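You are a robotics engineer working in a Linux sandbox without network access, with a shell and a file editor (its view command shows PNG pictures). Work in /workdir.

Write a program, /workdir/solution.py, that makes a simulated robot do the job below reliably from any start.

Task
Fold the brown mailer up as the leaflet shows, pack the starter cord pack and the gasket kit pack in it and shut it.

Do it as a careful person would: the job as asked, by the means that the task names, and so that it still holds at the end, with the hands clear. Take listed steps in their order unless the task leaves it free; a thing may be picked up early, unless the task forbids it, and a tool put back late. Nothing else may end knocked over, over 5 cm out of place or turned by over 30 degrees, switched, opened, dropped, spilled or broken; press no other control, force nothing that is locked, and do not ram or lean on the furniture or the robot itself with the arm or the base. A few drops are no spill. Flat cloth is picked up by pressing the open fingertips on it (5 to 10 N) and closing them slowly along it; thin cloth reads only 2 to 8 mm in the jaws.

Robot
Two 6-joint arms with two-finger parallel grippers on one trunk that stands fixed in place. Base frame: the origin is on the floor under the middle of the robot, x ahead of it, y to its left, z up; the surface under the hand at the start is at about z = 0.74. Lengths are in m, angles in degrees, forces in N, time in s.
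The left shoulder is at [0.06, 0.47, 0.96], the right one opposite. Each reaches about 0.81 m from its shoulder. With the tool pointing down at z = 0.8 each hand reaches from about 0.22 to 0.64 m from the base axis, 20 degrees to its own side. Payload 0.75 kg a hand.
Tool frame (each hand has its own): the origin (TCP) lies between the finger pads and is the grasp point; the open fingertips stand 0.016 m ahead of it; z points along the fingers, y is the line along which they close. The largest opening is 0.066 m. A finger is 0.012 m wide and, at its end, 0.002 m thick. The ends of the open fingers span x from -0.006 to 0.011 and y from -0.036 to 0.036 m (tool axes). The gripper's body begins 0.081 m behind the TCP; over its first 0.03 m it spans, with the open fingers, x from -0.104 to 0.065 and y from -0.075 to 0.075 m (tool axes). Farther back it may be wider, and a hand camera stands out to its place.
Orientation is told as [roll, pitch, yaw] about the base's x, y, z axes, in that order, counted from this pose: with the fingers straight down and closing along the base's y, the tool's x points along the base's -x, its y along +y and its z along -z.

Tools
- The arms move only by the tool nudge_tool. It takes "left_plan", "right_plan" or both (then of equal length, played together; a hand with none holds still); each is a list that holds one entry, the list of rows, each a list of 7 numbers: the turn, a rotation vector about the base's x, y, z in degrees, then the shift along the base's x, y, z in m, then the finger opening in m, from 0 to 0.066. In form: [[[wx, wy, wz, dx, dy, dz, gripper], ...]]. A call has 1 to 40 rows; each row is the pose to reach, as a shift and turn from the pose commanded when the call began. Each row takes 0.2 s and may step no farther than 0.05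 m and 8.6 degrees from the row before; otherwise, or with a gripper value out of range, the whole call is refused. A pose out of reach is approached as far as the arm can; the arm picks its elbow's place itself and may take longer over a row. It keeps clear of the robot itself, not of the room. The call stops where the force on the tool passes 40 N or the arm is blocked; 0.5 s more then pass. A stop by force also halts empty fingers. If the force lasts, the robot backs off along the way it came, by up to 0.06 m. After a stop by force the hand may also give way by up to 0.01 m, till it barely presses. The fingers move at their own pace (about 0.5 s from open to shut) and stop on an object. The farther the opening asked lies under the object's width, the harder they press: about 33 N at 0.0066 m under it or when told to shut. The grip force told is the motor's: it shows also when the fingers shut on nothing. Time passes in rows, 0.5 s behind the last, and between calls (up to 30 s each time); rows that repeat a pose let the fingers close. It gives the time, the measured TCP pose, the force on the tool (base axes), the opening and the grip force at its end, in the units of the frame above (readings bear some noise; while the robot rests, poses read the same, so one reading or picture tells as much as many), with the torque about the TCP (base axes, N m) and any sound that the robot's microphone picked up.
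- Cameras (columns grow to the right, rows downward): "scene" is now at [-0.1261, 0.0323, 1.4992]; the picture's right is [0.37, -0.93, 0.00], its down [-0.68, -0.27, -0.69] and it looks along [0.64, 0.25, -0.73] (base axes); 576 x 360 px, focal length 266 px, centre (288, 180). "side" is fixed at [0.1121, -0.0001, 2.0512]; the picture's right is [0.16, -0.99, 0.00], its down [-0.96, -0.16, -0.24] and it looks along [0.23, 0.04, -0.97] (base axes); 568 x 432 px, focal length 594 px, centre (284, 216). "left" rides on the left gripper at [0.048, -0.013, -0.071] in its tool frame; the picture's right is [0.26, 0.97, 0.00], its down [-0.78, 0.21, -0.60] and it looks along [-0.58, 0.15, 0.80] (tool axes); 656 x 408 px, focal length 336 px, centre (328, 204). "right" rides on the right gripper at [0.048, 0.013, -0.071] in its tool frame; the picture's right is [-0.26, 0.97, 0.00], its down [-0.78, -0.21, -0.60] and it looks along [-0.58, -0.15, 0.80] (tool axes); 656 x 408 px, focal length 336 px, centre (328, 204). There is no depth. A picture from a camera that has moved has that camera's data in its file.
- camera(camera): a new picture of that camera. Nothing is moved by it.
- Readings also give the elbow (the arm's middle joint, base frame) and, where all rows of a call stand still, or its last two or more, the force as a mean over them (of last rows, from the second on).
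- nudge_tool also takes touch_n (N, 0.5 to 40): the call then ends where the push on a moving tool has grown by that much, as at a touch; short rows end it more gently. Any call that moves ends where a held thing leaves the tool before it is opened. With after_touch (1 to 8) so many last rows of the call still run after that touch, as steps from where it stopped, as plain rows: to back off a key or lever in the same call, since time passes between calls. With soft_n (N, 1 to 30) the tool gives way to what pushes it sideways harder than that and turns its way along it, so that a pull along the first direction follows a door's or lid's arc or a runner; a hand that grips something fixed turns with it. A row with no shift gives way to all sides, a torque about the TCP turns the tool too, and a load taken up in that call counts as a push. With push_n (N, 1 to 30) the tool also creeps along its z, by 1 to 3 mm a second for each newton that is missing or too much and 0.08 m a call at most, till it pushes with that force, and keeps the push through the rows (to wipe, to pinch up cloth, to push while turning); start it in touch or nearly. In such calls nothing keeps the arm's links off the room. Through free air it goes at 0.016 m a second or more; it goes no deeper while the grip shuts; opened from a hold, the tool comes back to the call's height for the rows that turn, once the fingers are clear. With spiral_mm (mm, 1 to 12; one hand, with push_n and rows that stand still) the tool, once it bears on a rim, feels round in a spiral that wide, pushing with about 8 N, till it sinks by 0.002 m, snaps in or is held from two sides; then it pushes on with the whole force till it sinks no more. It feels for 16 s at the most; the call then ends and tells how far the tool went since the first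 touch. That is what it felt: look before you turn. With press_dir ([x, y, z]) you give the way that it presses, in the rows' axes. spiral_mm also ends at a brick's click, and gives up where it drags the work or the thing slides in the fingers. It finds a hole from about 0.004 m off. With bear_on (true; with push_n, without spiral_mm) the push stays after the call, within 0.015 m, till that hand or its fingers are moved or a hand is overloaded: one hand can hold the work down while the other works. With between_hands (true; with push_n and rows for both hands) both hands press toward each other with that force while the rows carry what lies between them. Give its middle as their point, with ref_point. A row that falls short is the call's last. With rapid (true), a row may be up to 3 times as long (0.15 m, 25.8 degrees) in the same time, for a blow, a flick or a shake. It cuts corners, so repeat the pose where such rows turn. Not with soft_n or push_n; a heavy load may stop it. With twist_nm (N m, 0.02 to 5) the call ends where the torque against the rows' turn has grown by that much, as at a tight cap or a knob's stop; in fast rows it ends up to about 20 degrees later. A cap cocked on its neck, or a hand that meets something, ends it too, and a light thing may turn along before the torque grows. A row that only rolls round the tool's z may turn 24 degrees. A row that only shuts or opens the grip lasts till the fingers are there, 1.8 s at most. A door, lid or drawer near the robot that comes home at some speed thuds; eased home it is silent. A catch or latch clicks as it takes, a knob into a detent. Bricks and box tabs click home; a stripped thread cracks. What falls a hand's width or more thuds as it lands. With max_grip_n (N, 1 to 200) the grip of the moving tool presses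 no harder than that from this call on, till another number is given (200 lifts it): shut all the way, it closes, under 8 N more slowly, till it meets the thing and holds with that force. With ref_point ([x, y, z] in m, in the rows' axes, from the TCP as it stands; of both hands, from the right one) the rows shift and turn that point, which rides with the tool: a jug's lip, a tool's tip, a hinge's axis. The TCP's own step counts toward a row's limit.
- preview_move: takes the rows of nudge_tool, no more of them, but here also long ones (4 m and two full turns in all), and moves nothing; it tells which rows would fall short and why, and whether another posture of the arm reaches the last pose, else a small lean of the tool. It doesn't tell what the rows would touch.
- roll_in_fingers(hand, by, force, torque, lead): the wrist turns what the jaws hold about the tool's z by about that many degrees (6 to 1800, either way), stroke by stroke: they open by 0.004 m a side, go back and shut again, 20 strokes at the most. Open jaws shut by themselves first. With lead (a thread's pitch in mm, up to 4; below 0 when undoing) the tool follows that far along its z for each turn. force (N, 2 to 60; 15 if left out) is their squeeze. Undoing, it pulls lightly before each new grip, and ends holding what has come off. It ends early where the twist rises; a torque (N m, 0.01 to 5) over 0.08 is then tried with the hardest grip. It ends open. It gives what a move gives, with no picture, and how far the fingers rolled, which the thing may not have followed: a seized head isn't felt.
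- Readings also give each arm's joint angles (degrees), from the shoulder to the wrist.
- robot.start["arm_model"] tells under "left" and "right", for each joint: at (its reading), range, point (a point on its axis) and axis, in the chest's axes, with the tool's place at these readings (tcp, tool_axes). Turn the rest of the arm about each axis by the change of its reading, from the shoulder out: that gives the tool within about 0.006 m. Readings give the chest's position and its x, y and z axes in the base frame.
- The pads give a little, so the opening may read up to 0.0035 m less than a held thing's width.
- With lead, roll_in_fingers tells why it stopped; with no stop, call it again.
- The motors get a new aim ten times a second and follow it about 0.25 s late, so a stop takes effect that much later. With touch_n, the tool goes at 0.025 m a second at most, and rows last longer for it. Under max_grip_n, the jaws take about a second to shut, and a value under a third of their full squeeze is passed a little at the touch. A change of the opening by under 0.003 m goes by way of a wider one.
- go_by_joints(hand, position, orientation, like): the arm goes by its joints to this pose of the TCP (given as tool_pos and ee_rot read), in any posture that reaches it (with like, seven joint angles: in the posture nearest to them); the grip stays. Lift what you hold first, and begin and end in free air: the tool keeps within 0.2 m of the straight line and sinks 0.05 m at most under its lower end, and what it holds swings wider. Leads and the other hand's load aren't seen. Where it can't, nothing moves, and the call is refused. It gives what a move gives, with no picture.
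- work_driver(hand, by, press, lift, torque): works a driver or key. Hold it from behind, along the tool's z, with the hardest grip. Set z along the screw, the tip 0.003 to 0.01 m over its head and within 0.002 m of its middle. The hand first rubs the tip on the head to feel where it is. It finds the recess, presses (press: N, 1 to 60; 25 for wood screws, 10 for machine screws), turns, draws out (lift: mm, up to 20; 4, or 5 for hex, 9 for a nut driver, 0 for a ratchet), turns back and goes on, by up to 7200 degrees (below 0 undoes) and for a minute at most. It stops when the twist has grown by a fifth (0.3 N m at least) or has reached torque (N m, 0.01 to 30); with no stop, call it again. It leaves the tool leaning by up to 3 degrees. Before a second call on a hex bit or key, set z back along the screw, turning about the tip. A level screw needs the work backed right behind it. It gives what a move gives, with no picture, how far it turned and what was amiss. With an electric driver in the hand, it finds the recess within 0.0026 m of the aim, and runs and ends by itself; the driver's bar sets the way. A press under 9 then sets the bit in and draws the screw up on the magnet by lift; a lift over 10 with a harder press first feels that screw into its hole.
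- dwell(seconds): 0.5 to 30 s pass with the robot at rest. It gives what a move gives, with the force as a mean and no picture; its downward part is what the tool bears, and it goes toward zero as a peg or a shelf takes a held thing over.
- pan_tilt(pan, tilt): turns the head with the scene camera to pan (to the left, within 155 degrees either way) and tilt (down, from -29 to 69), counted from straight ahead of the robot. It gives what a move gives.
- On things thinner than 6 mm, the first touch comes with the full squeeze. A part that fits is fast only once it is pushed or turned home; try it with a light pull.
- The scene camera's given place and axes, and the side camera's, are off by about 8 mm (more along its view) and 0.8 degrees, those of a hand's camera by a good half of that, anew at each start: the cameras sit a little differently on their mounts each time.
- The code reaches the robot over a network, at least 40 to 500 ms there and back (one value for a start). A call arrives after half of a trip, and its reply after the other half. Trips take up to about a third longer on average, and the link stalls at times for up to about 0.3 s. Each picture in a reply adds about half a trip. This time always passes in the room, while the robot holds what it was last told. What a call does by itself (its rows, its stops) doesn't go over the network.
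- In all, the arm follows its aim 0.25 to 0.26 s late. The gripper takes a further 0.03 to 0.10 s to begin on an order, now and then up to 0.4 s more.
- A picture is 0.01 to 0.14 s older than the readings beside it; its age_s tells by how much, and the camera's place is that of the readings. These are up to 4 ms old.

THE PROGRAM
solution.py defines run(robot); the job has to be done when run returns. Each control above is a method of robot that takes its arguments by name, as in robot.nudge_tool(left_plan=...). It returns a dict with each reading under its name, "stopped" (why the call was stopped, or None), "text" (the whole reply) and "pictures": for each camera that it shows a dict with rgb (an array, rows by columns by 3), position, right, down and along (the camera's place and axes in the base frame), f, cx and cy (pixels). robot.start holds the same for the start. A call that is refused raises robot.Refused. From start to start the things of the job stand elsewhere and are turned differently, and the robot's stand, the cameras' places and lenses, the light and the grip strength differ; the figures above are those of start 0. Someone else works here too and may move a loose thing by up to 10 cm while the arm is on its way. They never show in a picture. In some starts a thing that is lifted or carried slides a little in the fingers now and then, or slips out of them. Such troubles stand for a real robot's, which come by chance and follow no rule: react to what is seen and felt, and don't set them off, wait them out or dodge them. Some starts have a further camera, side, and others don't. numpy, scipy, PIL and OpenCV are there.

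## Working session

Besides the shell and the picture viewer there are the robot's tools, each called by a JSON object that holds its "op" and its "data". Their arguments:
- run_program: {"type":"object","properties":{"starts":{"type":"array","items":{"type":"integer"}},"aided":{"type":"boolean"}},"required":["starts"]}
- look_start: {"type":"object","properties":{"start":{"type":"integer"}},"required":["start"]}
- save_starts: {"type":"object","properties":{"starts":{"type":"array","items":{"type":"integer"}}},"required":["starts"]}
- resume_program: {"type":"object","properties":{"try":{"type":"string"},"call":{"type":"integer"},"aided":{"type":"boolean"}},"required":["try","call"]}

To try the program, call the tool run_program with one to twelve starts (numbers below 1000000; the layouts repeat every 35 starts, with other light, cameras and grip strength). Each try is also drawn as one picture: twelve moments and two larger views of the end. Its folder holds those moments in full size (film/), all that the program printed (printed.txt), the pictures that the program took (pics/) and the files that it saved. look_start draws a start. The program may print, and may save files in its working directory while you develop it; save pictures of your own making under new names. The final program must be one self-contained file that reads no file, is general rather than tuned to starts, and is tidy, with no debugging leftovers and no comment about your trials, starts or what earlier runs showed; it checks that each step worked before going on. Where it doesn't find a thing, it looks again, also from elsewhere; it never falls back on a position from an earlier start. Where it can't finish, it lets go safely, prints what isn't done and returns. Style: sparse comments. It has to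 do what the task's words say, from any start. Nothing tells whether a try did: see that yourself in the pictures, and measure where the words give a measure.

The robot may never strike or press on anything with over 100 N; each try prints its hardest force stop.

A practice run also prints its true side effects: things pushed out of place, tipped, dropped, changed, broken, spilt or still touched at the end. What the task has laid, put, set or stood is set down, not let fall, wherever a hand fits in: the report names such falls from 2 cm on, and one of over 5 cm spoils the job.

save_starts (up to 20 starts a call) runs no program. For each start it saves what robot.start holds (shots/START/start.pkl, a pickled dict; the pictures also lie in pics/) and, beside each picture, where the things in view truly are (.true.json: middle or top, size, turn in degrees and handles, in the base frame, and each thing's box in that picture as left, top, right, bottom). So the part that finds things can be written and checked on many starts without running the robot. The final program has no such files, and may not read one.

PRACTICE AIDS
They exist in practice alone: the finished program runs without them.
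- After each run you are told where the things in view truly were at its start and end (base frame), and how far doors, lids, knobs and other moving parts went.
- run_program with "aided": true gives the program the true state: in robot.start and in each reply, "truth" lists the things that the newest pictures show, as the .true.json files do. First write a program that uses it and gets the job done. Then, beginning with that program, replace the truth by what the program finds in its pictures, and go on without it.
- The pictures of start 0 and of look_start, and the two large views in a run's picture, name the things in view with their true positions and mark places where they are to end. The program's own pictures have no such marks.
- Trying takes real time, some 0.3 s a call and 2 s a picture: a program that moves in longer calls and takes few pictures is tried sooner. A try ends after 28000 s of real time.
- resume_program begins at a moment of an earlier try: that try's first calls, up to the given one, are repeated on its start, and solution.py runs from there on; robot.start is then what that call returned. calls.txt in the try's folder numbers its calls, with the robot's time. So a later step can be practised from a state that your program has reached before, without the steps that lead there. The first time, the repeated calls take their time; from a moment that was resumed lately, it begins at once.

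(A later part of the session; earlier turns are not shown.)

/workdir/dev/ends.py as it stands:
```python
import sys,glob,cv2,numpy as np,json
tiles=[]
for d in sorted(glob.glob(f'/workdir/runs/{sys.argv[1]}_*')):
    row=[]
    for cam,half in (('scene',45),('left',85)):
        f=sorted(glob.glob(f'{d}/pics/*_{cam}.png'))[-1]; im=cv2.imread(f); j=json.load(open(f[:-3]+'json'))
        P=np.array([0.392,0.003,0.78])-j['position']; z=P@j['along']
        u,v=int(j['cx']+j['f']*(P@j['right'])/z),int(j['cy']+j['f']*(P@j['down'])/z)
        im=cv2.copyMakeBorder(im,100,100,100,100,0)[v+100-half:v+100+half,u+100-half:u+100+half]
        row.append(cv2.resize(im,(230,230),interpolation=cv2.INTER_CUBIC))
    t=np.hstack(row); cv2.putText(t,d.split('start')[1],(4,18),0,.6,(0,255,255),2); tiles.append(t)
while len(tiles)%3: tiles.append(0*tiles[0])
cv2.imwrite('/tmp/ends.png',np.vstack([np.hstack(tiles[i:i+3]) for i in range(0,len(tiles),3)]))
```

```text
truly, at the end (base frame, m): brown mailer middle [0.398, 0.006, 0.741], turned -89.0 degrees; starter cord pack middle [0.401, 0.04, 0.752], turned 1.0 degrees; brown mailer inside top [0.402, 0.006, 0.743], turned -89.0 degrees; gasket kit pack middle [0.403, -0.026, 0.752], turned 1.0 degrees; brown mailer left wall top middle [0.396, 0.096, 0.805], turned to 79.5 degrees (shut 90.0, open 0.0); brown mailer right wall top middle [0.4, -0.084, 0.805], turned to 80.6 degrees (shut 90.0, open 0.0); brown mailer left front ear middle [0.363, 0.096, 0.773], turned to 89.5 degrees (shut 90.0, open 0.0); brown mailer left outer wall middle [0.396, 0.1, 0.773], turned to 89.6 degrees (shut 90.0, open 0.0); brown mailer left lid wing middle [0.401, 0.089, 0.779], turned to 89.0 degrees (shut 90.0, open 0.0); brown mailer left inner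 wall middle [0.397, 0.093, 0.775], turned to 99.7 degrees (shut 90.0, open 0.0); brown mailer left back ear middle [0.429, 0.097, 0.772], turned to 89.5 degrees (shut 90.0, open 0.0); brown mailer right front ear middle [0.367, -0.085, 0.773], turned to 89.5 degrees (shut 90.0, open 0.0); brown mailer right outer wall middle [0.4, -0.087, 0.773], turned to 89.6 degrees (shut 90.0, open 0.0); brown mailer right lid wing middle [0.404, -0.076, 0.779], turned to 89.0 degrees (shut 90.0, open 0.0); brown mailer right inner wall middle [0.4, -0.08, 0.775], turned to 98.7 degrees (shut 90.0, open 0.0); brown mailer right back ear middle [0.433, -0.083, 0.772], turned to 89.5 degrees (shut 90.0, open 0.0)
truly, parts that move: brown mailer left inner wall turns from 90 (shut) to 0 (open) degrees: 0 at the start, 0 to 111.1 on the way, 99.7 at the end; brown mailer left wall top turns from 90 (shut) to 0 (open) degrees: 0 at the start, -0.1 to 96.6 on the way, 79.5 at the end; brown mailer left back ear turns from 90 (shut) to 0 (open) degrees: 0 at the start, -20.7 to 155.4 on the way, 89.5 at the end; brown mailer left outer wall turns from 90 (shut) to 0 (open) degrees: -0 at the start, -0 to 90.4 on the way, 89.6 at the end; brown mailer left lid wing turns from 90 (shut) to 0 (open) degrees: 0 at the start, -0.1 to 100.6 on the way, 89 at the end; brown mailer left front ear turns from 90 (shut) to 0 (open) degrees: -0 at the start, -25.5 to 153.9 on the way, 89.5 at the end; brown mailer back wall turns from 90 (shut) to 0 (open) degrees: -0 at the start, -0 to 145.2 on the way, 88.5 at the end; brown mailer lid turns from 90 (shut) to 0 (open) degrees: -0 at the start, -0.9 to 94 on the way, 93.9 at the end
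The mailer is folded, packed and shut.

start 10522: the program ran to its end; ended at 1217 s after 556 calls; force stops 0; side effects: none; picture: runs/075_start10522/film.png
truly, at the start (base frame, m): brown mailer middle [0.376, -0.048, 0.741], turned -110.0 degrees; starter cord pack middle [0.449, 0.302, 0.749], turned 96.0 degrees; brown mailer inside top [0.38, -0.05, 0.743], turned -110.0 degrees; gasket kit pack middle [0.574, -0.337, 0.749], turned 15.0 degrees; brown mailer right back ear middle [0.417, -0.186, 0.741], turned to 0.0 degrees (shut 90.0, open 0.0); brown mailer right lid wing middle [0.503, -0.208, 0.741], turned to 0.0 degrees (shut 90.0, open 0.0); brown mailer right inner wall middle [0.308, -0.23, 0.741], turned to 0.0 degrees (shut 90.0, open 0.0); brown mailer right wall top middle [0.32, -0.198, 0.741], turned to 0.0 degrees (shut 90.0, open 0.0); brown mailer right outer wall middle [0.332, -0.165, 0.741], turned to -0.0 degrees (shut 90.0, open 0.0); brown mailer back wall middle [0.459, -0.079, 0.741], turned to -0.0 degrees (shut 90.0, open 0.0); brown mailer lid middle [0.54, -0.109, 0.741], turned to -0.0 degrees (shut 90.0, open 0.0); brown mailer right front ear middle [0.255, -0.126, 0.741], turned to -0.0 degrees (shut 90.0, open 0.0); brown mailer left front ear middle [0.335, 0.09, 0.741], turned to -0.0 degrees (shut 90.0, open 0.0); brown mailer tuck flap middle [0.617, -0.138, 0.741], turned to -0.0 degrees (shut 90.0, open 0.0); brown mailer front wall middle [0.294, -0.018, 0.741], turned to 0.0 degrees (shut 90.0, open 0.0); brown mailer left outer wall middle [0.42, 0.069, 0.741], turned to -0.0 degrees (shut 90.0, open 0.0)
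truly, at the end (base frame, m): brown mailer middle [0.394, 0.004, 0.741], turned -92.0 degrees; starter cord pack middle [0.397, 0.038, 0.752], turned -3.0 degrees; brown mailer inside top [0.398, 0.004, 0.743], turned -92.0 degrees; gasket kit pack middle [0.396, -0.027, 0.752], turned -3.0 degrees; brown mailer left wall top middle [0.398, 0.095, 0.805], turned to 79.6 degrees (shut 90.0, open 0.0); brown mailer right wall top middle [0.391, -0.086, 0.805], turned to 80.2 degrees (shut 90.0, open 0.0); brown mailer left front ear middle [0.364, 0.096, 0.773], turned to 89.5 degrees (shut 90.0, open 0.0); brown mailer left outer wall middle [0.398, 0.098, 0.773], turned to 89.6 degrees (shut 90.0, open 0.0); brown mailer left lid wing middle [0.401, 0.087, 0.779], turned to 89.0 degrees (shut 90.0, open 0.0); brown mailer left inner wall middle [0.397, 0.091, 0.775], turned to 99.7 degrees (shut 90.0, open 0.0); brown mailer right outer wall middle [0.391, -0.089, 0.773], turned to 89.6 degrees (shut 90.0, open 0.0); brown mailer right front ear middle [0.358, -0.084, 0.773], turned to 89.5 degrees (shut 90.0, open 0.0); brown mailer right lid wing middle [0.395, -0.078, 0.779], turned to 89.0 degrees (shut 90.0, open 0.0); brown mailer right inner wall middle [0.391, -0.082, 0.775], turned to 99.0 degrees (shut 90.0, open 0.0); brown mailer left back ear middle [0.43, 0.093, 0.772], turned to 89.5 degrees (shut 90.0, open 0.0); brown mailer right back ear middle [0.423, -0.087, 0.772], turned to 89.5 degrees (shut 90.0, open 0.0)
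truly, parts that move: brown mailer right back ear turns from 90 (shut) to 0 (open) degrees: 0 at the start, -25.1 to 152.3 on the way, 89.5 at the end; brown mailer right lid wing turns from 90 (shut) to 0 (open) degrees: 0 at the start, 0 to 95.3 on the way, 89 at the end; brown mailer right inner wall turns from 90 (shut) to 0 (open) degrees: 0 at the start, 0 to 111.8 on the way, 99 at the end; brown mailer right wall top turns from 90 (shut) to 0 (open) degrees: 0 at the start, 0 to 95.7 on the way, 80.2 at the end; brown mailer right outer wall turns from 90 (shut) to 0 (open) degrees: -0 at the start, -0 to 90.4 on the way, 89.6 at the end; brown mailer back wall turns from 90 (shut) to 0 (open) degrees: -0 at the start, -0 to 145.4 on the way, 88.8 at the end; brown mailer lid turns from 90 (shut) to 0 (open) degrees: -0 at the start, -1 to 93.6 on the way, 93.6 at the end; brown mailer right front ear turns from 90 (shut) to 0 (open) degrees: -0 at the start, -21.8 to 151.8 on the way, 89.5 at the end
Trying again: the left hand was stopped
The mailer is folded, packed and shut.

start 10523: the program ran to its end; ended at 1144 s after 521 calls; force stops 1, the hardest at 40 N; side effects: none; picture: runs/075_start10523/film.png
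truly, at the start (base frame, m): brown mailer middle [0.366, 0.088, 0.741], turned -110.0 degrees; starter cord pack middle [0.311, 0.389, 0.749], turned -178.0 degrees; brown mailer inside top [0.37, 0.087, 0.743], turned -110.0 degrees; gasket kit pack middle [0.499, -0.178, 0.749], turned 3.0 degrees; brown mailer left inner wall middle [0.434, 0.27, 0.741], turned to 0.0 degrees (shut 90.0, open 0.0); brown mailer left wall top middle [0.422, 0.238, 0.741], turned to 0.0 degrees (shut 90.0, open 0.0); brown mailer left outer wall middle [0.41, 0.205, 0.741], turned to -0.0 degrees (shut 90.0, open 0.0); brown mailer left back ear middle [0.487, 0.165, 0.741], turned to 0.0 degrees (shut 90.0, open 0.0); brown mailer left front ear middle [0.325, 0.226, 0.741], turned to -0.0 degrees (shut 90.0, open 0.0); brown mailer right wall top middle [0.31, -0.062, 0.741], turned to 0.0 degrees (shut 90.0, open 0.0); brown mailer right inner wall middle [0.298, -0.094, 0.741], turned to 0.0 degrees (shut 90.0, open 0.0); brown mailer right outer wall middle [0.322, -0.029, 0.741], turned to -0.0 degrees (shut 90.0, open 0.0); brown mailer right front ear middle [0.245, 0.011, 0.741], turned to -0.0 degrees (shut 90.0, open 0.0); brown mailer left lid wing middle [0.566, 0.126, 0.741], turned to 0.0 degrees (shut 90.0, open 0.0); brown mailer right back ear middle [0.407, -0.05, 0.741], turned to 0.0 degrees (shut 90.0, open 0.0); brown mailer back wall middle [0.449, 0.057, 0.741], turned to -0.0 degrees (shut 90.0, open 0.0)
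truly, at the end (base frame, m): brown mailer middle [0.388, -0.001, 0.741], turned -91.0 degrees; starter cord pack middle [0.392, 0.033, 0.752], turned 179.0 degrees; brown mailer inside top [0.392, -0.001, 0.743], turned -91.0 degrees; gasket kit pack middle [0.391, -0.032, 0.752], turned -2.0 degrees; brown mailer right wall top middle [0.386, -0.091, 0.805], turned to 79.7 degrees (shut 90.0, open 0.0); brown mailer left wall top middle [0.39, 0.089, 0.805], turned to 80.2 degrees (shut 90.0, open 0.0); brown mailer left front ear middle [0.356, 0.09, 0.773], turned to 89.5 degrees (shut 90.0, open 0.0); brown mailer left outer wall middle [0.39, 0.093, 0.773], turned to 89.6 degrees (shut 90.0, open 0.0); brown mailer right outer wall middle [0.386, -0.094, 0.773], turned to 89.6 degrees (shut 90.0, open 0.0); brown mailer right front ear middle [0.353, -0.09, 0.773], turned to 89.5 degrees (shut 90.0, open 0.0); brown mailer left lid wing middle [0.394, 0.081, 0.779], turned to 89.0 degrees (shut 90.0, open 0.0); brown mailer right lid wing middle [0.391, -0.083, 0.779], turned to 89.0 degrees (shut 90.0, open 0.0); brown mailer left inner wall middle [0.389, 0.086, 0.775], turned to 99.0 degrees (shut 90.0, open 0.0); brown mailer right inner wall middle [0.387, -0.087, 0.775], turned to 99.5 degrees (shut 90.0, open 0.0); brown mailer right back ear middle [0.419, -0.092, 0.772], turned to 89.5 degrees (shut 90.0, open 0.0); brown mailer left back ear middle [0.422, 0.089, 0.772], turned to 89.5 degrees (shut 90.0, open 0.0)
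truly, parts that move: brown mailer left inner wall turns from 90 (shut) to 0 (open) degrees: 0 at the start, 0 to 109.4 on the way, 99 at the end; brown mailer left wall top turns from 90 (shut) to 0 (open) degrees: 0 at the start, -0.3 to 97 on the way, 80.2 at the end; brown mailer left outer wall turns from 90 (shut) to 0 (open) degrees: -0 at the start, -0 to 90.4 on the way, 89.6 at the end; brown mailer left back ear turns from 90 (shut) to 0 (open) degrees: 0 at the start, -20.3 to 154.7 on the way, 89.5 at the end; brown mailer left front ear turns from 90 (shut) to 0 (open) degrees: -0 at the start, -25.5 to 152.4 on the way, 89.5 at the end; brown mailer right wall top turns from 90 (shut) to 0 (open) degrees: 0 at the start, -0.1 to 94.2 on the way, 79.7 at the end; brown mailer right inner wall turns from 90 (shut) to 0 (open) degrees: 0 at the start, -0.1 to 110.8 on the way, 99.5 at the end; brown mailer right outer wall turns from 90 (shut) to 0 (open) degrees: -0 at the start, -0 to 90.4 on the way, 89.6 at the end
The mailer is folded, packed and shut.

start 10524: the program ran to its end; ended at 1193 s after 534 calls; force stops 0; side effects: none; picture: runs/075_start10524/film.png
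truly, at the start (base frame, m): brown mailer middle [0.352, 0.043, 0.741], turned -95.0 degrees; starter cord pack middle [0.503, 0.28, 0.749], turned -27.0 degrees; brown mailer inside top [0.356, 0.042, 0.743], turned -95.0 degrees; gasket kit pack middle [0.512, -0.238, 0.749], turned 101.0 degrees; brown mailer right inner wall middle [0.333, -0.15, 0.741], turned to 0.0 degrees (shut 90.0, open 0.0); brown mailer right wall top middle [0.336, -0.116, 0.741], turned to 0.0 degrees (shut 90.0, open 0.0); brown mailer right outer wall middle [0.34, -0.082, 0.741], turned to -0.0 degrees (shut 90.0, open 0.0); brown mailer right front ear middle [0.254, -0.063, 0.741], turned to -0.0 degrees (shut 90.0, open 0.0); brown mailer right back ear middle [0.427, -0.08, 0.741], turned to 0.0 degrees (shut 90.0, open 0.0); brown mailer left inner wall middle [0.37, 0.236, 0.741], turned to 0.0 degrees (shut 90.0, open 0.0); brown mailer left wall top middle [0.367, 0.202, 0.741], turned to 0.0 degrees (shut 90.0, open 0.0); brown mailer left outer wall middle [0.364, 0.167, 0.741], turned to -0.0 degrees (shut 90.0, open 0.0); brown mailer left front ear middle [0.276, 0.166, 0.741], turned to -0.0 degrees (shut 90.0, open 0.0); brown mailer left back ear middle [0.449, 0.149, 0.741], turned to 0.0 degrees (shut 90.0, open 0.0); brown mailer front wall middle [0.264, 0.051, 0.741], turned to 0.0 degrees (shut 90.0, open 0.0); brown mailer right lid wing middle [0.516, -0.079, 0.741], turned to 0.0 degrees (shut 90.0, open 0.0)
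truly, at the end (base frame, m): brown mailer middle [0.389, 0.003, 0.741], turned -91.0 degrees; starter cord pack middle [0.394, 0.037, 0.752], turned 179.0 degrees; brown mailer inside top [0.393, 0.003, 0.743], turned -91.0 degrees; gasket kit pack middle [0.392, -0.029, 0.752], turned 178.0 degrees; brown mailer right wall top middle [0.387, -0.087, 0.805], turned to 79.4 degrees (shut 90.0, open 0.0); brown mailer left wall top middle [0.391, 0.093, 0.805], turned to 79.6 degrees (shut 90.0, open 0.0); brown mailer left front ear middle [0.357, 0.094, 0.773], turned to 89.5 degrees (shut 90.0, open 0.0); brown mailer right outer wall middle [0.387, -0.09, 0.773], turned to 89.6 degrees (shut 90.0, open 0.0); brown mailer left outer wall middle [0.391, 0.097, 0.773], turned to 89.6 degrees (shut 90.0, open 0.0); brown mailer right front ear middle [0.354, -0.086, 0.773], turned to 89.5 degrees (shut 90.0, open 0.0); brown mailer right lid wing middle [0.391, -0.079, 0.779], turned to 89.0 degrees (shut 90.0, open 0.0); brown mailer left lid wing middle [0.394, 0.085, 0.779], turned to 89.0 degrees (shut 90.0, open 0.0); brown mailer right inner wall middle [0.388, -0.083, 0.775], turned to 99.8 degrees (shut 90.0, open 0.0); brown mailer left inner wall middle [0.391, 0.09, 0.775], turned to 99.6 degrees (shut 90.0, open 0.0); brown mailer left back ear middle [0.423, 0.093, 0.772], turned to 89.5 degrees (shut 90.0, open 0.0); brown mailer lid middle [0.392, 0.003, 0.802], turned to 93.4 degrees (shut 90.0, open 0.0)
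truly, parts that move: brown mailer right inner wall turns from 90 (shut) to 0 (open) degrees: 0 at the start, -0.1 to 111.3 on the way, 99.8 at the end; brown mailer right wall top turns from 90 (shut) to 0 (open) degrees: 0 at the start, -0.1 to 96.7 on the way, 79.4 at the end; brown mailer right outer wall turns from 90 (shut) to 0 (open) degrees: -0 at the start, -0 to 90.4 on the way, 89.6 at the end; brown mailer right front ear turns from 90 (shut) to 0 (open) degrees: -0 at the start, -19.9 to 151 on the way, 89.5 at the end; brown mailer right back ear turns from 90 (shut) to 0 (open) degrees: 0 at the start, -25.1 to 156 on the way, 89.5 at the end; brown mailer left inner wall turns from 90 (shut) to 0 (open) degrees: 0 at the start, 0 to 111.3 on the way, 99.6 at the end; brown mailer left wall top turns from 90 (shut) to 0 (open) degrees: 0 at the start, 0 to 97.6 on the way, 79.6 at the end; brown mailer left outer wall turns from 90 (shut) to 0 (open) degrees: -0 at the start, -0 to 90.4 on the way, 89.6 at the end
The mailer is folded, packed and shut.

start 10525: the program ran to its end; ended at 1176 s after 517 calls; force stops 0; side effects: none; picture: runs/075_start10525/film.png
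truly, at the start (base frame, m): brown mailer middle [0.363, 0.096, 0.741], turned -112.0 degrees; starter cord pack middle [0.363, 0.385, 0.749], turned 155.0 degrees; brown mailer inside top [0.367, 0.094, 0.743], turned -112.0 degrees; gasket kit pack middle [0.511, -0.202, 0.749], turned -5.0 degrees; brown mailer right wall top middle [0.303, -0.052, 0.741], turned to 0.0 degrees (shut 90.0, open 0.0); brown mailer right inner wall middle [0.29, -0.084, 0.741], turned to 0.0 degrees (shut 90.0, open 0.0); brown mailer right outer wall middle [0.316, -0.02, 0.741], turned to -0.0 degrees (shut 90.0, open 0.0); brown mailer right back ear middle [0.4, -0.044, 0.741], turned to 0.0 degrees (shut 90.0, open 0.0); brown mailer right front ear middle [0.24, 0.022, 0.741], turned to -0.0 degrees (shut 90.0, open 0.0); brown mailer right lid wing middle [0.486, -0.068, 0.741], turned to 0.0 degrees (shut 90.0, open 0.0); brown mailer back wall middle [0.445, 0.062, 0.741], turned to -0.0 degrees (shut 90.0, open 0.0); brown mailer left front ear middle [0.327, 0.235, 0.741], turned to -0.0 degrees (shut 90.0, open 0.0); brown mailer left outer wall middle [0.411, 0.211, 0.741], turned to -0.0 degrees (shut 90.0, open 0.0); brown mailer left wall top middle [0.424, 0.244, 0.741], turned to 0.0 degrees (shut 90.0, open 0.0); brown mailer lid middle [0.525, 0.03, 0.741], turned to -0.0 degrees (shut 90.0, open 0.0); brown mailer front wall middle [0.282, 0.129, 0.741], turned to 0.0 degrees (shut 90.0, open 0.0)
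truly, at the end (base frame, m): brown mailer middle [0.391, 0.006, 0.741], turned -90.0 degrees; starter cord pack middle [0.391, 0.039, 0.752], turned 0.0 degrees; gasket kit pack middle [0.396, -0.026, 0.752], turned 1.0 degrees; brown mailer left wall top middle [0.39, 0.096, 0.805], turned to 79.8 degrees (shut 90.0, open 0.0); brown mailer right wall top middle [0.391, -0.085, 0.805], turned to 80.5 degrees (shut 90.0, open 0.0); brown mailer left front ear middle [0.357, 0.096, 0.773], turned to 89.5 degrees (shut 90.0, open 0.0); brown mailer left outer wall middle [0.39, 0.099, 0.773], turned to 89.6 degrees (shut 90.0, open 0.0); brown mailer left lid wing middle [0.394, 0.088, 0.779], turned to 89.0 degrees (shut 90.0, open 0.0); brown mailer left inner wall middle [0.39, 0.092, 0.775], turned to 99.4 degrees (shut 90.0, open 0.0); brown mailer right front ear middle [0.358, -0.085, 0.773], turned to 89.5 degrees (shut 90.0, open 0.0); brown mailer right outer wall middle [0.391, -0.088, 0.773], turned to 89.6 degrees (shut 90.0, open 0.0); brown mailer right lid wing middle [0.395, -0.077, 0.779], turned to 89.0 degrees (shut 90.0, open 0.0); brown mailer right inner wall middle [0.391, -0.081, 0.775], turned to 98.8 degrees (shut 90.0, open 0.0); brown mailer left back ear middle [0.422, 0.096, 0.772], turned to 89.5 degrees (shut 90.0, open 0.0); brown mailer right back ear middle [0.423, -0.084, 0.772], turned to 89.5 degrees (shut 90.0, open 0.0); brown mailer lid middle [0.394, 0.006, 0.802], turned to 93.5 degrees (shut 90.0, open 0.0)
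truly, parts that move: brown mailer right wall top turns from 90 (shut) to 0 (open) degrees: 0 at the start, 0 to 98 on the way, 80.5 at the end; brown mailer right inner wall turns from 90 (shut) to 0 (open) degrees: 0 at the start, -0.1 to 104.9 on the way, 98.8 at the end; brown mailer right outer wall turns from 90 (shut) to 0 (open) degrees: -0 at the start, -0.1 to 90.4 on the way, 89.6 at the end; brown mailer right back ear turns from 90 (shut) to 0 (open) degrees: 0 at the start, -25.4 to 153.8 on the way, 89.5 at the end; brown mailer right front ear turns from 90 (shut) to 0 (open) degrees: -0 at the start, -20.6 to 151.7 on the way, 89.5 at the end; brown mailer right lid wing turns from 90 (shut) to 0 (open) degrees: 0 at the start, 0 to 97.8 on the way, 89 at the end; brown mailer back wall turns from 90 (shut) to 0 (open) degrees: -0 at the start, -0 to 145.5 on the way, 88.9 at the end; brown mailer left front ear turns from 90 (shut) to 0 (open) degrees: -0 at the start, -25.5 to 152.9 on the way, 89.5 at the end
The mailer is folded, packed and shut.

start 10526: the program ran to its end; ended at 1195 s after 539 calls; force stops 0; side effects: none; picture: runs/075_start10526/film.png
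truly, at the start (base frame, m): brown mailer middle [0.355, 0.064, 0.741], turned -57.0 degrees; starter cord pack middle [0.414, 0.405, 0.749], turned -93.0 degrees; brown mailer inside top [0.358, 0.067, 0.743], turned -57.0 degrees; gasket kit pack middle [0.484, -0.224, 0.749], turned 150.0 degrees; brown mailer right front ear middle [0.345, -0.079, 0.741], turned to -0.0 degrees (shut 90.0, open 0.0); brown mailer front wall middle [0.281, 0.017, 0.741], turned to 0.0 degrees (shut 90.0, open 0.0); brown mailer right outer wall middle [0.423, -0.04, 0.741], turned to -0.0 degrees (shut 90.0, open 0.0); brown mailer right wall top middle [0.442, -0.07, 0.741], turned to 0.0 degrees (shut 90.0, open 0.0); brown mailer left front ear middle [0.22, 0.114, 0.741], turned to -0.0 degrees (shut 90.0, open 0.0); brown mailer right inner wall middle [0.461, -0.098, 0.741], turned to 0.0 degrees (shut 90.0, open 0.0); brown mailer left lid wing middle [0.444, 0.248, 0.741], turned to 0.0 degrees (shut 90.0, open 0.0); brown mailer left back ear middle [0.365, 0.208, 0.741], turned to 0.0 degrees (shut 90.0, open 0.0); brown mailer right back ear middle [0.49, 0.015, 0.741], turned to 0.0 degrees (shut 90.0, open 0.0); brown mailer back wall middle [0.429, 0.113, 0.741], turned to -0.0 degrees (shut 90.0, open 0.0); brown mailer left outer wall middle [0.287, 0.169, 0.741], turned to -0.0 degrees (shut 90.0, open 0.0); brown mailer lid middle [0.501, 0.16, 0.741], turned to -0.0 degrees (shut 90.0, open 0.0)
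truly, at the end (base frame, m): brown mailer middle [0.393, 0.002, 0.741], turned -91.0 degrees; starter cord pack middle [0.395, 0.036, 0.752], turned 179.0 degrees; brown mailer inside top [0.397, 0.002, 0.743], turned -91.0 degrees; gasket kit pack middle [0.399, -0.03, 0.752], turned 178.0 degrees; brown mailer left wall top middle [0.395, 0.093, 0.805], turned to 79.9 degrees (shut 90.0, open 0.0); brown mailer right wall top middle [0.392, -0.088, 0.805], turned to 80.6 degrees (shut 90.0, open 0.0); brown mailer left front ear middle [0.361, 0.093, 0.773], turned to 89.5 degrees (shut 90.0, open 0.0); brown mailer left outer wall middle [0.395, 0.096, 0.773], turned to 89.6 degrees (shut 90.0, open 0.0); brown mailer left lid wing middle [0.398, 0.085, 0.779], turned to 89.0 degrees (shut 90.0, open 0.0); brown mailer left inner wall middle [0.395, 0.089, 0.775], turned to 99.4 degrees (shut 90.0, open 0.0); brown mailer right front ear middle [0.358, -0.087, 0.773], turned to 89.5 degrees (shut 90.0, open 0.0); brown mailer right outer wall middle [0.391, -0.091, 0.773], turned to 89.6 degrees (shut 90.0, open 0.0); brown mailer left back ear middle [0.427, 0.092, 0.772], turned to 89.5 degrees (shut 90.0, open 0.0); brown mailer right lid wing middle [0.395, -0.08, 0.779], turned to 89.0 degrees (shut 90.0, open 0.0); brown mailer right inner wall middle [0.392, -0.084, 0.775], turned to 98.7 degrees (shut 90.0, open 0.0); brown mailer right back ear middle [0.423, -0.088, 0.772], turned to 89.5 degrees (shut 90.0, open 0.0)
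truly, parts that move: brown mailer right front ear turns from 90 (shut) to 0 (open) degrees: -0 at the start, -25.6 to 151.3 on the way, 89.5 at the end; brown mailer front wall turns from 90 (shut) to 0 (open) degrees: 0 at the start, 0 to 145 on the way, 86.1 at the end; brown mailer right outer wall turns from 90 (shut) to 0 (open) degrees: -0 at the start, -0 to 90.1 on the way, 89.6 at the end; brown mailer right wall top turns from 90 (shut) to 0 (open) degrees: 0 at the start, -1.5 to 97.9 on the way, 80.6 at the end; brown mailer left front ear turns from 90 (shut) to 0 (open) degrees: -0 at the start, -19.4 to 151.5 on the way, 89.5 at the end; brown mailer right inner wall turns from 90 (shut) to 0 (open) degrees: 0 at the start, -0.2 to 108.9 on the way, 98.7 at the end; brown mailer left lid wing turns from 90 (shut) to 0 (open) degrees: 0 at the start, 0 to 102.5 on the way, 89 at the end; brown mailer left back ear turns from 90 (shut) to 0 (open) degrees: 0 at the start, -25.5 to 154.8 on the way, 89.5 at the end
Trying again: the left hand was stopped
The mailer is folded, packed and shut.

start 10527: the program ran to its end; ended at 1093 s after 516 calls; force stops 0; side effects: none; picture: runs/075_start10527/film.png
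truly, at the start (base frame, m): brown mailer middle [0.273, -0.027, 0.741], turned -76.0 degrees; starter cord pack middle [0.458, 0.382, 0.749], turned -180.0 degrees; brown mailer inside top [0.277, -0.026, 0.743], turned -76.0 degrees; gasket kit pack middle [0.496, -0.176, 0.749], turned -139.0 degrees; brown mailer left lid wing middle [0.418, 0.117, 0.741], turned to 0.0 degrees (shut 90.0, open 0.0); brown mailer left back ear middle [0.33, 0.105, 0.741], turned to 0.0 degrees (shut 90.0, open 0.0); brown mailer left inner wall middle [0.227, 0.161, 0.741], turned to 0.0 degrees (shut 90.0, open 0.0); brown mailer right outer wall middle [0.303, -0.149, 0.741], turned to -0.0 degrees (shut 90.0, open 0.0); brown mailer left wall top middle [0.235, 0.128, 0.741], turned to 0.0 degrees (shut 90.0, open 0.0); brown mailer front wall middle [0.188, -0.048, 0.741], turned to 0.0 degrees (shut 90.0, open 0.0); brown mailer right front ear middle [0.217, -0.16, 0.741], turned to -0.0 degrees (shut 90.0, open 0.0); brown mailer left outer wall middle [0.243, 0.094, 0.741], turned to -0.0 degrees (shut 90.0, open 0.0); brown mailer right wall top middle [0.312, -0.183, 0.741], turned to 0.0 degrees (shut 90.0, open 0.0); brown mailer back wall middle [0.359, -0.006, 0.741], turned to -0.0 degrees (shut 90.0, open 0.0); brown mailer right back ear middle [0.385, -0.118, 0.741], turned to 0.0 degrees (shut 90.0, open 0.0); brown mailer right inner wall middle [0.32, -0.216, 0.741], turned to 0.0 degrees (shut 90.0, open 0.0)
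truly, at the end (base frame, m): brown mailer middle [0.389, -0.007, 0.741], turned -92.0 degrees; starter cord pack middle [0.393, 0.027, 0.752], turned 178.0 degrees; brown mailer inside top [0.393, -0.007, 0.743], turned -92.0 degrees; gasket kit pack middle [0.392, -0.038, 0.752], turned -2.0 degrees; brown mailer right wall top middle [0.386, -0.097, 0.805], turned to 80.3 degrees (shut 90.0, open 0.0); brown mailer left wall top middle [0.392, 0.084, 0.805], turned to 80.2 degrees (shut 90.0, open 0.0); brown mailer right outer wall middle [0.386, -0.1, 0.773], turned to 89.6 degrees (shut 90.0, open 0.0); brown mailer right front ear middle [0.352, -0.096, 0.773], turned to 89.5 degrees (shut 90.0, open 0.0); brown mailer right lid wing middle [0.389, -0.089, 0.779], turned to 89.0 degrees (shut 90.0, open 0.0); brown mailer right inner wall middle [0.386, -0.093, 0.775], turned to 99.0 degrees (shut 90.0, open 0.0); brown mailer right back ear middle [0.417, -0.098, 0.772], turned to 89.5 degrees (shut 90.0, open 0.0); brown mailer left front ear middle [0.358, 0.085, 0.773], turned to 89.5 degrees (shut 90.0, open 0.0); brown mailer left outer wall middle [0.392, 0.087, 0.773], turned to 89.6 degrees (shut 90.0, open 0.0); brown mailer left lid wing middle [0.394, 0.076, 0.779], turned to 89.0 degrees (shut 90.0, open 0.0); brown mailer left inner wall middle [0.392, 0.08, 0.775], turned to 99.0 degrees (shut 90.0, open 0.0); brown mailer left back ear middle [0.423, 0.082, 0.772], turned to 89.5 degrees (shut 90.0, open 0.0)
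truly, parts that move: brown mailer left lid wing turns from 90 (shut) to 0 (open) degrees: 0 at the start, 0 to 97.7 on the way, 89 at the end; brown mailer left back ear turns from 90 (shut) to 0 (open) degrees: 0 at the start, -24.7 to 153.8 on the way, 89.5 at the end; brown mailer left inner wall turns from 90 (shut) to 0 (open) degrees: 0 at the start, -0.1 to 109 on the way, 99 at the end; brown mailer right outer wall turns from 90 (shut) to 0 (open) degrees: -0 at the start, -0 to 90.4 on the way, 89.6 at the end; brown mailer left wall top turns from 90 (shut) to 0 (open) degrees: 0 at the start, -0.4 to 95.8 on the way, 80.2 at the end; brown mailer front wall turns from 90 (shut) to 0 (open) degrees: 0 at the start, 0 to 145.2 on the way, 86.2 at the end; brown mailer right front ear turns from 90 (shut) to 0 (open) degrees: -0 at the start, -25 to 152.9 on the way, 89.5 at the end; brown mailer left outer wall turns from 90 (shut) to 0 (open) degrees: -0 at the start, -0 to 90.4 on the way, 89.6 at the end
The mailer is folded, packed and shut.

start 10528: the program ran to its end; ended at 1133 s after 531 calls; force stops 1, the hardest at 40 N; side effects: none; picture: runs/075_start10528/film.png
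truly, at the start (base frame, m): brown mailer middle [0.333, 0.07, 0.741], turned -90.0 degrees; starter cord pack middle [0.493, 0.505, 0.749], turned -25.0 degrees; brown mailer inside top [0.337, 0.07, 0.743], turned -90.0 degrees; gasket kit pack middle [0.544, -0.234, 0.749], turned 119.0 degrees; brown mailer right wall top middle [0.332, -0.09, 0.741], turned to 0.0 degrees (shut 90.0, open 0.0); brown mailer right outer wall middle [0.332, -0.055, 0.741], turned to -0.0 degrees (shut 90.0, open 0.0); brown mailer right inner wall middle [0.332, -0.125, 0.741], turned to 0.0 degrees (shut 90.0, open 0.0); brown mailer right back ear middle [0.419, -0.046, 0.741], turned to 0.0 degrees (shut 90.0, open 0.0); brown mailer left inner wall middle [0.334, 0.264, 0.741], turned to 0.0 degrees (shut 90.0, open 0.0); brown mailer right front ear middle [0.246, -0.045, 0.741], turned to -0.0 degrees (shut 90.0, open 0.0); brown mailer left wall top middle [0.334, 0.229, 0.741], turned to 0.0 degrees (shut 90.0, open 0.0); brown mailer left back ear middle [0.42, 0.184, 0.741], turned to 0.0 degrees (shut 90.0, open 0.0); brown mailer left outer wall middle [0.334, 0.195, 0.741], turned to -0.0 degrees (shut 90.0, open 0.0); brown mailer left lid wing middle [0.508, 0.174, 0.741], turned to 0.0 degrees (shut 90.0, open 0.0); brown mailer back wall middle [0.421, 0.069, 0.741], turned to -0.0 degrees (shut 90.0, open 0.0); brown mailer right lid wing middle [0.507, -0.037, 0.741], turned to 0.0 degrees (shut 90.0, open 0.0)
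truly, at the end (base frame, m): brown mailer middle [0.396, 0.008, 0.741], turned -89.0 degrees; starter cord pack middle [0.399, 0.041, 0.752], turned -179.0 degrees; brown mailer inside top [0.4, 0.008, 0.743], turned -89.0 degrees; gasket kit pack middle [0.401, -0.024, 0.752], turned -180.0 degrees; brown mailer left wall top middle [0.395, 0.098, 0.805], turned to 79.5 degrees (shut 90.0, open 0.0); brown mailer right wall top middle [0.398, -0.083, 0.805], turned to 80.6 degrees (shut 90.0, open 0.0); brown mailer left front ear middle [0.361, 0.097, 0.773], turned to 89.5 degrees (shut 90.0, open 0.0); brown mailer left outer wall middle [0.395, 0.101, 0.773], turned to 89.6 degrees (shut 90.0, open 0.0); brown mailer left lid wing middle [0.399, 0.09, 0.779], turned to 89.0 degrees (shut 90.0, open 0.0); brown mailer left inner wall middle [0.395, 0.094, 0.775], turned to 99.7 degrees (shut 90.0, open 0.0); brown mailer left back ear middle [0.427, 0.098, 0.772], turned to 89.5 degrees (shut 90.0, open 0.0); brown mailer right front ear middle [0.364, -0.083, 0.773], turned to 89.5 degrees (shut 90.0, open 0.0); brown mailer right outer wall middle [0.398, -0.086, 0.773], turned to 89.6 degrees (shut 90.0, open 0.0); brown mailer right lid wing middle [0.401, -0.075, 0.779], turned to 89.0 degrees (shut 90.0, open 0.0); brown mailer right inner wall middle [0.397, -0.079, 0.775], turned to 98.6 degrees (shut 90.0, open 0.0); brown mailer right back ear middle [0.43, -0.082, 0.772], turned to 89.5 degrees (shut 90.0, open 0.0)
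truly, parts that move: brown mailer right wall top turns from 90 (shut) to 0 (open) degrees: 0 at the start, -0.2 to 97 on the way, 80.6 at the end; brown mailer right outer wall turns from 90 (shut) to 0 (open) degrees: -0 at the start, -0 to 90.3 on the way, 89.6 at the end; brown mailer right inner wall turns from 90 (shut) to 0 (open) degrees: 0 at the start, -0.3 to 111.8 on the way, 98.6 at the end; brown mailer right back ear turns from 90 (shut) to 0 (open) degrees: 0 at the start, -24.8 to 156.2 on the way, 89.5 at the end; brown mailer left inner wall turns from 90 (shut) to 0 (open) degrees: 0 at the start, -0.1 to 112.3 on the way, 99.7 at the end; brown mailer right front ear turns from 90 (shut) to 0 (open) degrees: -0 at the start, -19.8 to 151 on the way, 89.5 at the end; brown mailer left wall top turns from 90 (shut) to 0 (open) degrees: 0 at the start, -1.3 to 96 on the way, 79.5 at the end; brown mailer left back ear turns from 90 (shut) to 0 (open) degrees: 0 at the start, -21.4 to 155.8 on the way, 89.5 at the end
The mailer is folded, packed and shut.

start 10529: the program ran to its end; ended at 1335 s after 534 calls; force stops 1, the hardest at 40 N; side effects: none; picture: runs/075_start10529/film.png
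truly, at the start (base frame, m): brown mailer middle [0.279, 0.045, 0.741], turned -104.0 degrees; starter cord pack middle [0.445, 0.342, 0.749], turned 156.0 degrees; brown mailer inside top [0.283, 0.044, 0.743], turned -104.0 degrees; gasket kit pack middle [0.416, -0.168, 0.749], turned 0.0 degrees; brown mailer left inner wall middle [0.326, 0.234, 0.741], turned to 0.0 degrees (shut 90.0, open 0.0); brown mailer left wall top middle [0.317, 0.2, 0.741], turned to 0.0 degrees (shut 90.0, open 0.0); brown mailer left outer wall middle [0.309, 0.167, 0.741], turned to -0.0 degrees (shut 90.0, open 0.0); brown mailer right outer wall middle [0.248, -0.076, 0.741], turned to -0.0 degrees (shut 90.0, open 0.0); brown mailer right back ear middle [0.335, -0.087, 0.741], turned to 0.0 degrees (shut 90.0, open 0.0); brown mailer left back ear middle [0.391, 0.136, 0.741], turned to 0.0 degrees (shut 90.0, open 0.0); brown mailer right wall top middle [0.24, -0.11, 0.741], turned to 0.0 degrees (shut 90.0, open 0.0); brown mailer back wall middle [0.364, 0.024, 0.741], turned to -0.0 degrees (shut 90.0, open 0.0); brown mailer right inner wall middle [0.232, -0.143, 0.741], turned to 0.0 degrees (shut 90.0, open 0.0); brown mailer left front ear middle [0.222, 0.178, 0.741], turned to -0.0 degrees (shut 90.0, open 0.0); brown mailer front wall middle [0.194, 0.067, 0.741], turned to 0.0 degrees (shut 90.0, open 0.0); brown mailer right lid wing middle [0.423, -0.099, 0.741], turned to 0.0 degrees (shut 90.0, open 0.0)
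truly, at the end (base frame, m): brown mailer middle [0.387, -0.007, 0.741], turned -90.0 degrees; starter cord pack middle [0.389, 0.027, 0.752], turned 0.0 degrees; brown mailer inside top [0.391, -0.007, 0.743], turned -90.0 degrees; gasket kit pack middle [0.392, -0.038, 0.752], turned 0.0 degrees; brown mailer right wall top middle [0.387, -0.097, 0.805], turned to 80.1 degrees (shut 90.0, open 0.0); brown mailer left wall top middle [0.386, 0.083, 0.805], turned to 79.9 degrees (shut 90.0, open 0.0); brown mailer right front ear middle [0.353, -0.098, 0.773], turned to 89.5 degrees (shut 90.0, open 0.0); brown mailer right outer wall middle [0.387, -0.101, 0.773], turned to 89.6 degrees (shut 90.0, open 0.0); brown mailer right lid wing middle [0.391, -0.09, 0.779], turned to 89.0 degrees (shut 90.0, open 0.0); brown mailer right inner wall middle [0.387, -0.094, 0.775], turned to 99.2 degrees (shut 90.0, open 0.0); brown mailer right back ear middle [0.419, -0.097, 0.772], turned to 89.5 degrees (shut 90.0, open 0.0); brown mailer left outer wall middle [0.386, 0.086, 0.773], turned to 89.6 degrees (shut 90.0, open 0.0); brown mailer left front ear middle [0.352, 0.083, 0.773], turned to 89.5 degrees (shut 90.0, open 0.0); brown mailer left lid wing middle [0.39, 0.075, 0.779], turned to 89.0 degrees (shut 90.0, open 0.0); brown mailer left inner wall middle [0.386, 0.079, 0.775], turned to 99.3 degrees (shut 90.0, open 0.0); brown mailer left back ear middle [0.418, 0.083, 0.772], turned to 89.5 degrees (shut 90.0, open 0.0)
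truly, parts that move: brown mailer left inner wall turns from 90 (shut) to 0 (open) degrees: 0 at the start, -0.1 to 109 on the way, 99.3 at the end; brown mailer left wall top turns from 90 (shut) to 0 (open) degrees: 0 at the start, -1 to 95.9 on the way, 79.9 at the end; brown mailer left outer wall turns from 90 (shut) to 0 (open) degrees: -0 at the start, -0.1 to 90 on the way, 89.6 at the end; brown mailer right outer wall turns from 90 (shut) to 0 (open) degrees: -0 at the start, -0.1 to 90.4 on the way, 89.6 at the end; brown mailer right back ear turns from 90 (shut) to 0 (open) degrees: 0 at the start, -23.4 to 153.4 on the way, 89.5 at the end; brown mailer left back ear turns from 90 (shut) to 0 (open) degrees: 0 at the start, -19.7 to 155.6 on the way, 89.5 at the end; brown mailer right wall top turns from 90 (shut) to 0 (open) degrees: 0 at the start, 0 to 95.7 on the way, 80.1 at the end; brown mailer back wall turns from 90 (shut) to 0 (open) degrees: -0 at the start, -0 to 144.8 on the way, 88.7 at the end
The mailer is folded, packed and shut.

start 10530: the program ran to its end; ended at 1283 s after 563 calls; force stops 2, the hardest at 40 N; side effects: none; picture: runs/075_start10530/film.png
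truly, at the start (base frame, m): brown mailer middle [0.35, -0.065, 0.741], turned -80.0 degrees; starter cord pack middle [0.507, 0.343, 0.749], turned -143.0 degrees; brown mailer inside top [0.354, -0.064, 0.743], turned -80.0 degrees; gasket kit pack middle [0.516, -0.256, 0.749], turned 74.0 degrees; brown mailer right outer wall middle [0.372, -0.188, 0.741], turned to -0.0 degrees (shut 90.0, open 0.0); brown mailer right front ear middle [0.285, -0.193, 0.741], turned to -0.0 degrees (shut 90.0, open 0.0); brown mailer front wall middle [0.263, -0.08, 0.741], turned to -0.0 degrees (shut 90.0, open 0.0); brown mailer right wall top middle [0.378, -0.222, 0.741], turned to 0.0 degrees (shut 90.0, open 0.0); brown mailer right back ear middle [0.455, -0.163, 0.741], turned to 0.0 degrees (shut 90.0, open 0.0); brown mailer right inner wall middle [0.384, -0.256, 0.741], turned to 0.0 degrees (shut 90.0, open 0.0); brown mailer back wall middle [0.437, -0.049, 0.741], turned to -0.0 degrees (shut 90.0, open 0.0); brown mailer left wall top middle [0.322, 0.092, 0.741], turned to 0.0 degrees (shut 90.0, open 0.0); brown mailer left front ear middle [0.244, 0.033, 0.741], turned to -0.0 degrees (shut 90.0, open 0.0); brown mailer left outer wall middle [0.328, 0.058, 0.741], turned to -0.0 degrees (shut 90.0, open 0.0); brown mailer left inner wall middle [0.316, 0.126, 0.741], turned to 0.0 degrees (shut 90.0, open 0.0); brown mailer left back ear middle [0.415, 0.063, 0.741], turned to 0.0 degrees (shut 90.0, open 0.0)
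truly, at the end (base frame, m): brown mailer middle [0.395, 0.011, 0.741], turned -89.0 degrees; starter cord pack middle [0.398, 0.045, 0.752], turned -179.0 degrees; brown mailer inside top [0.399, 0.011, 0.743], turned -89.0 degrees; gasket kit pack middle [0.4, -0.02, 0.752], turned -179.0 degrees; brown mailer left wall top middle [0.394, 0.101, 0.805], turned to 79.6 degrees (shut 90.0, open 0.0); brown mailer right wall top middle [0.396, -0.079, 0.805], turned to 79.6 degrees (shut 90.0, open 0.0); brown mailer left front ear middle [0.36, 0.101, 0.773], turned to 89.5 degrees (shut 90.0, open 0.0); brown mailer left outer wall middle [0.394, 0.105, 0.773], turned to 89.6 degrees (shut 90.0, open 0.0); brown mailer left lid wing middle [0.397, 0.093, 0.779], turned to 89.0 degrees (shut 90.0, open 0.0); brown mailer left inner wall middle [0.394, 0.097, 0.775], turned to 99.7 degrees (shut 90.0, open 0.0); brown mailer left back ear middle [0.426, 0.101, 0.772], turned to 89.5 degrees (shut 90.0, open 0.0); brown mailer right front ear middle [0.362, -0.079, 0.773], turned to 89.5 degrees (shut 90.0, open 0.0); brown mailer right outer wall middle [0.396, -0.082, 0.773], turned to 89.6 degrees (shut 90.0, open 0.0); brown mailer right lid wing middle [0.398, -0.071, 0.779], turned to 89.0 degrees (shut 90.0, open 0.0); brown mailer right inner wall middle [0.396, -0.075, 0.775], turned to 99.6 degrees (shut 90.0, open 0.0); brown mailer right back ear middle [0.427, -0.079, 0.772], turned to 89.5 degrees (shut 90.0, open 0.0)
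truly, parts that move: brown mailer right outer wall turns from 90 (shut) to 0 (open) degrees: -0 at the start, -0 to 90.4 on the way, 89.6 at the end; brown mailer right front ear turns from 90 (shut) to 0 (open) degrees: -0 at the start, -25.6 to 150.3 on the way, 89.5 at the end; brown mailer front wall turns from 90 (shut) to 0 (open) degrees: -0 at the start, -0 to 145.2 on the way, 86.1 at the end; brown mailer right wall top turns from 90 (shut) to 0 (open) degrees: 0 at the start, -0.7 to 96.4 on the way, 79.6 at the end; brown mailer right back ear turns from 90 (shut) to 0 (open) degrees: 0 at the start, -21.1 to 152.7 on the way, 89.5 at the end; brown mailer right inner wall turns from 90 (shut) to 0 (open) degrees: 0 at the start, -0.2 to 111.7 on the way, 99.6 at the end; brown mailer back wall turns from 90 (shut) to 0 (open) degrees: -0 at the start, -0 to 145.4 on the way, 89.8 at the end; brown mailer left wall top turns from 90 (shut) to 0 (open) degrees: 0 at the start, 0 to 97 on the way, 79.6 at the end
Trying again: the right hand was stopped
The mailer is folded, packed and shut.
```

```bash
cd /workdir/dev; python3 ends.py 075
```

```text
(no output)
```

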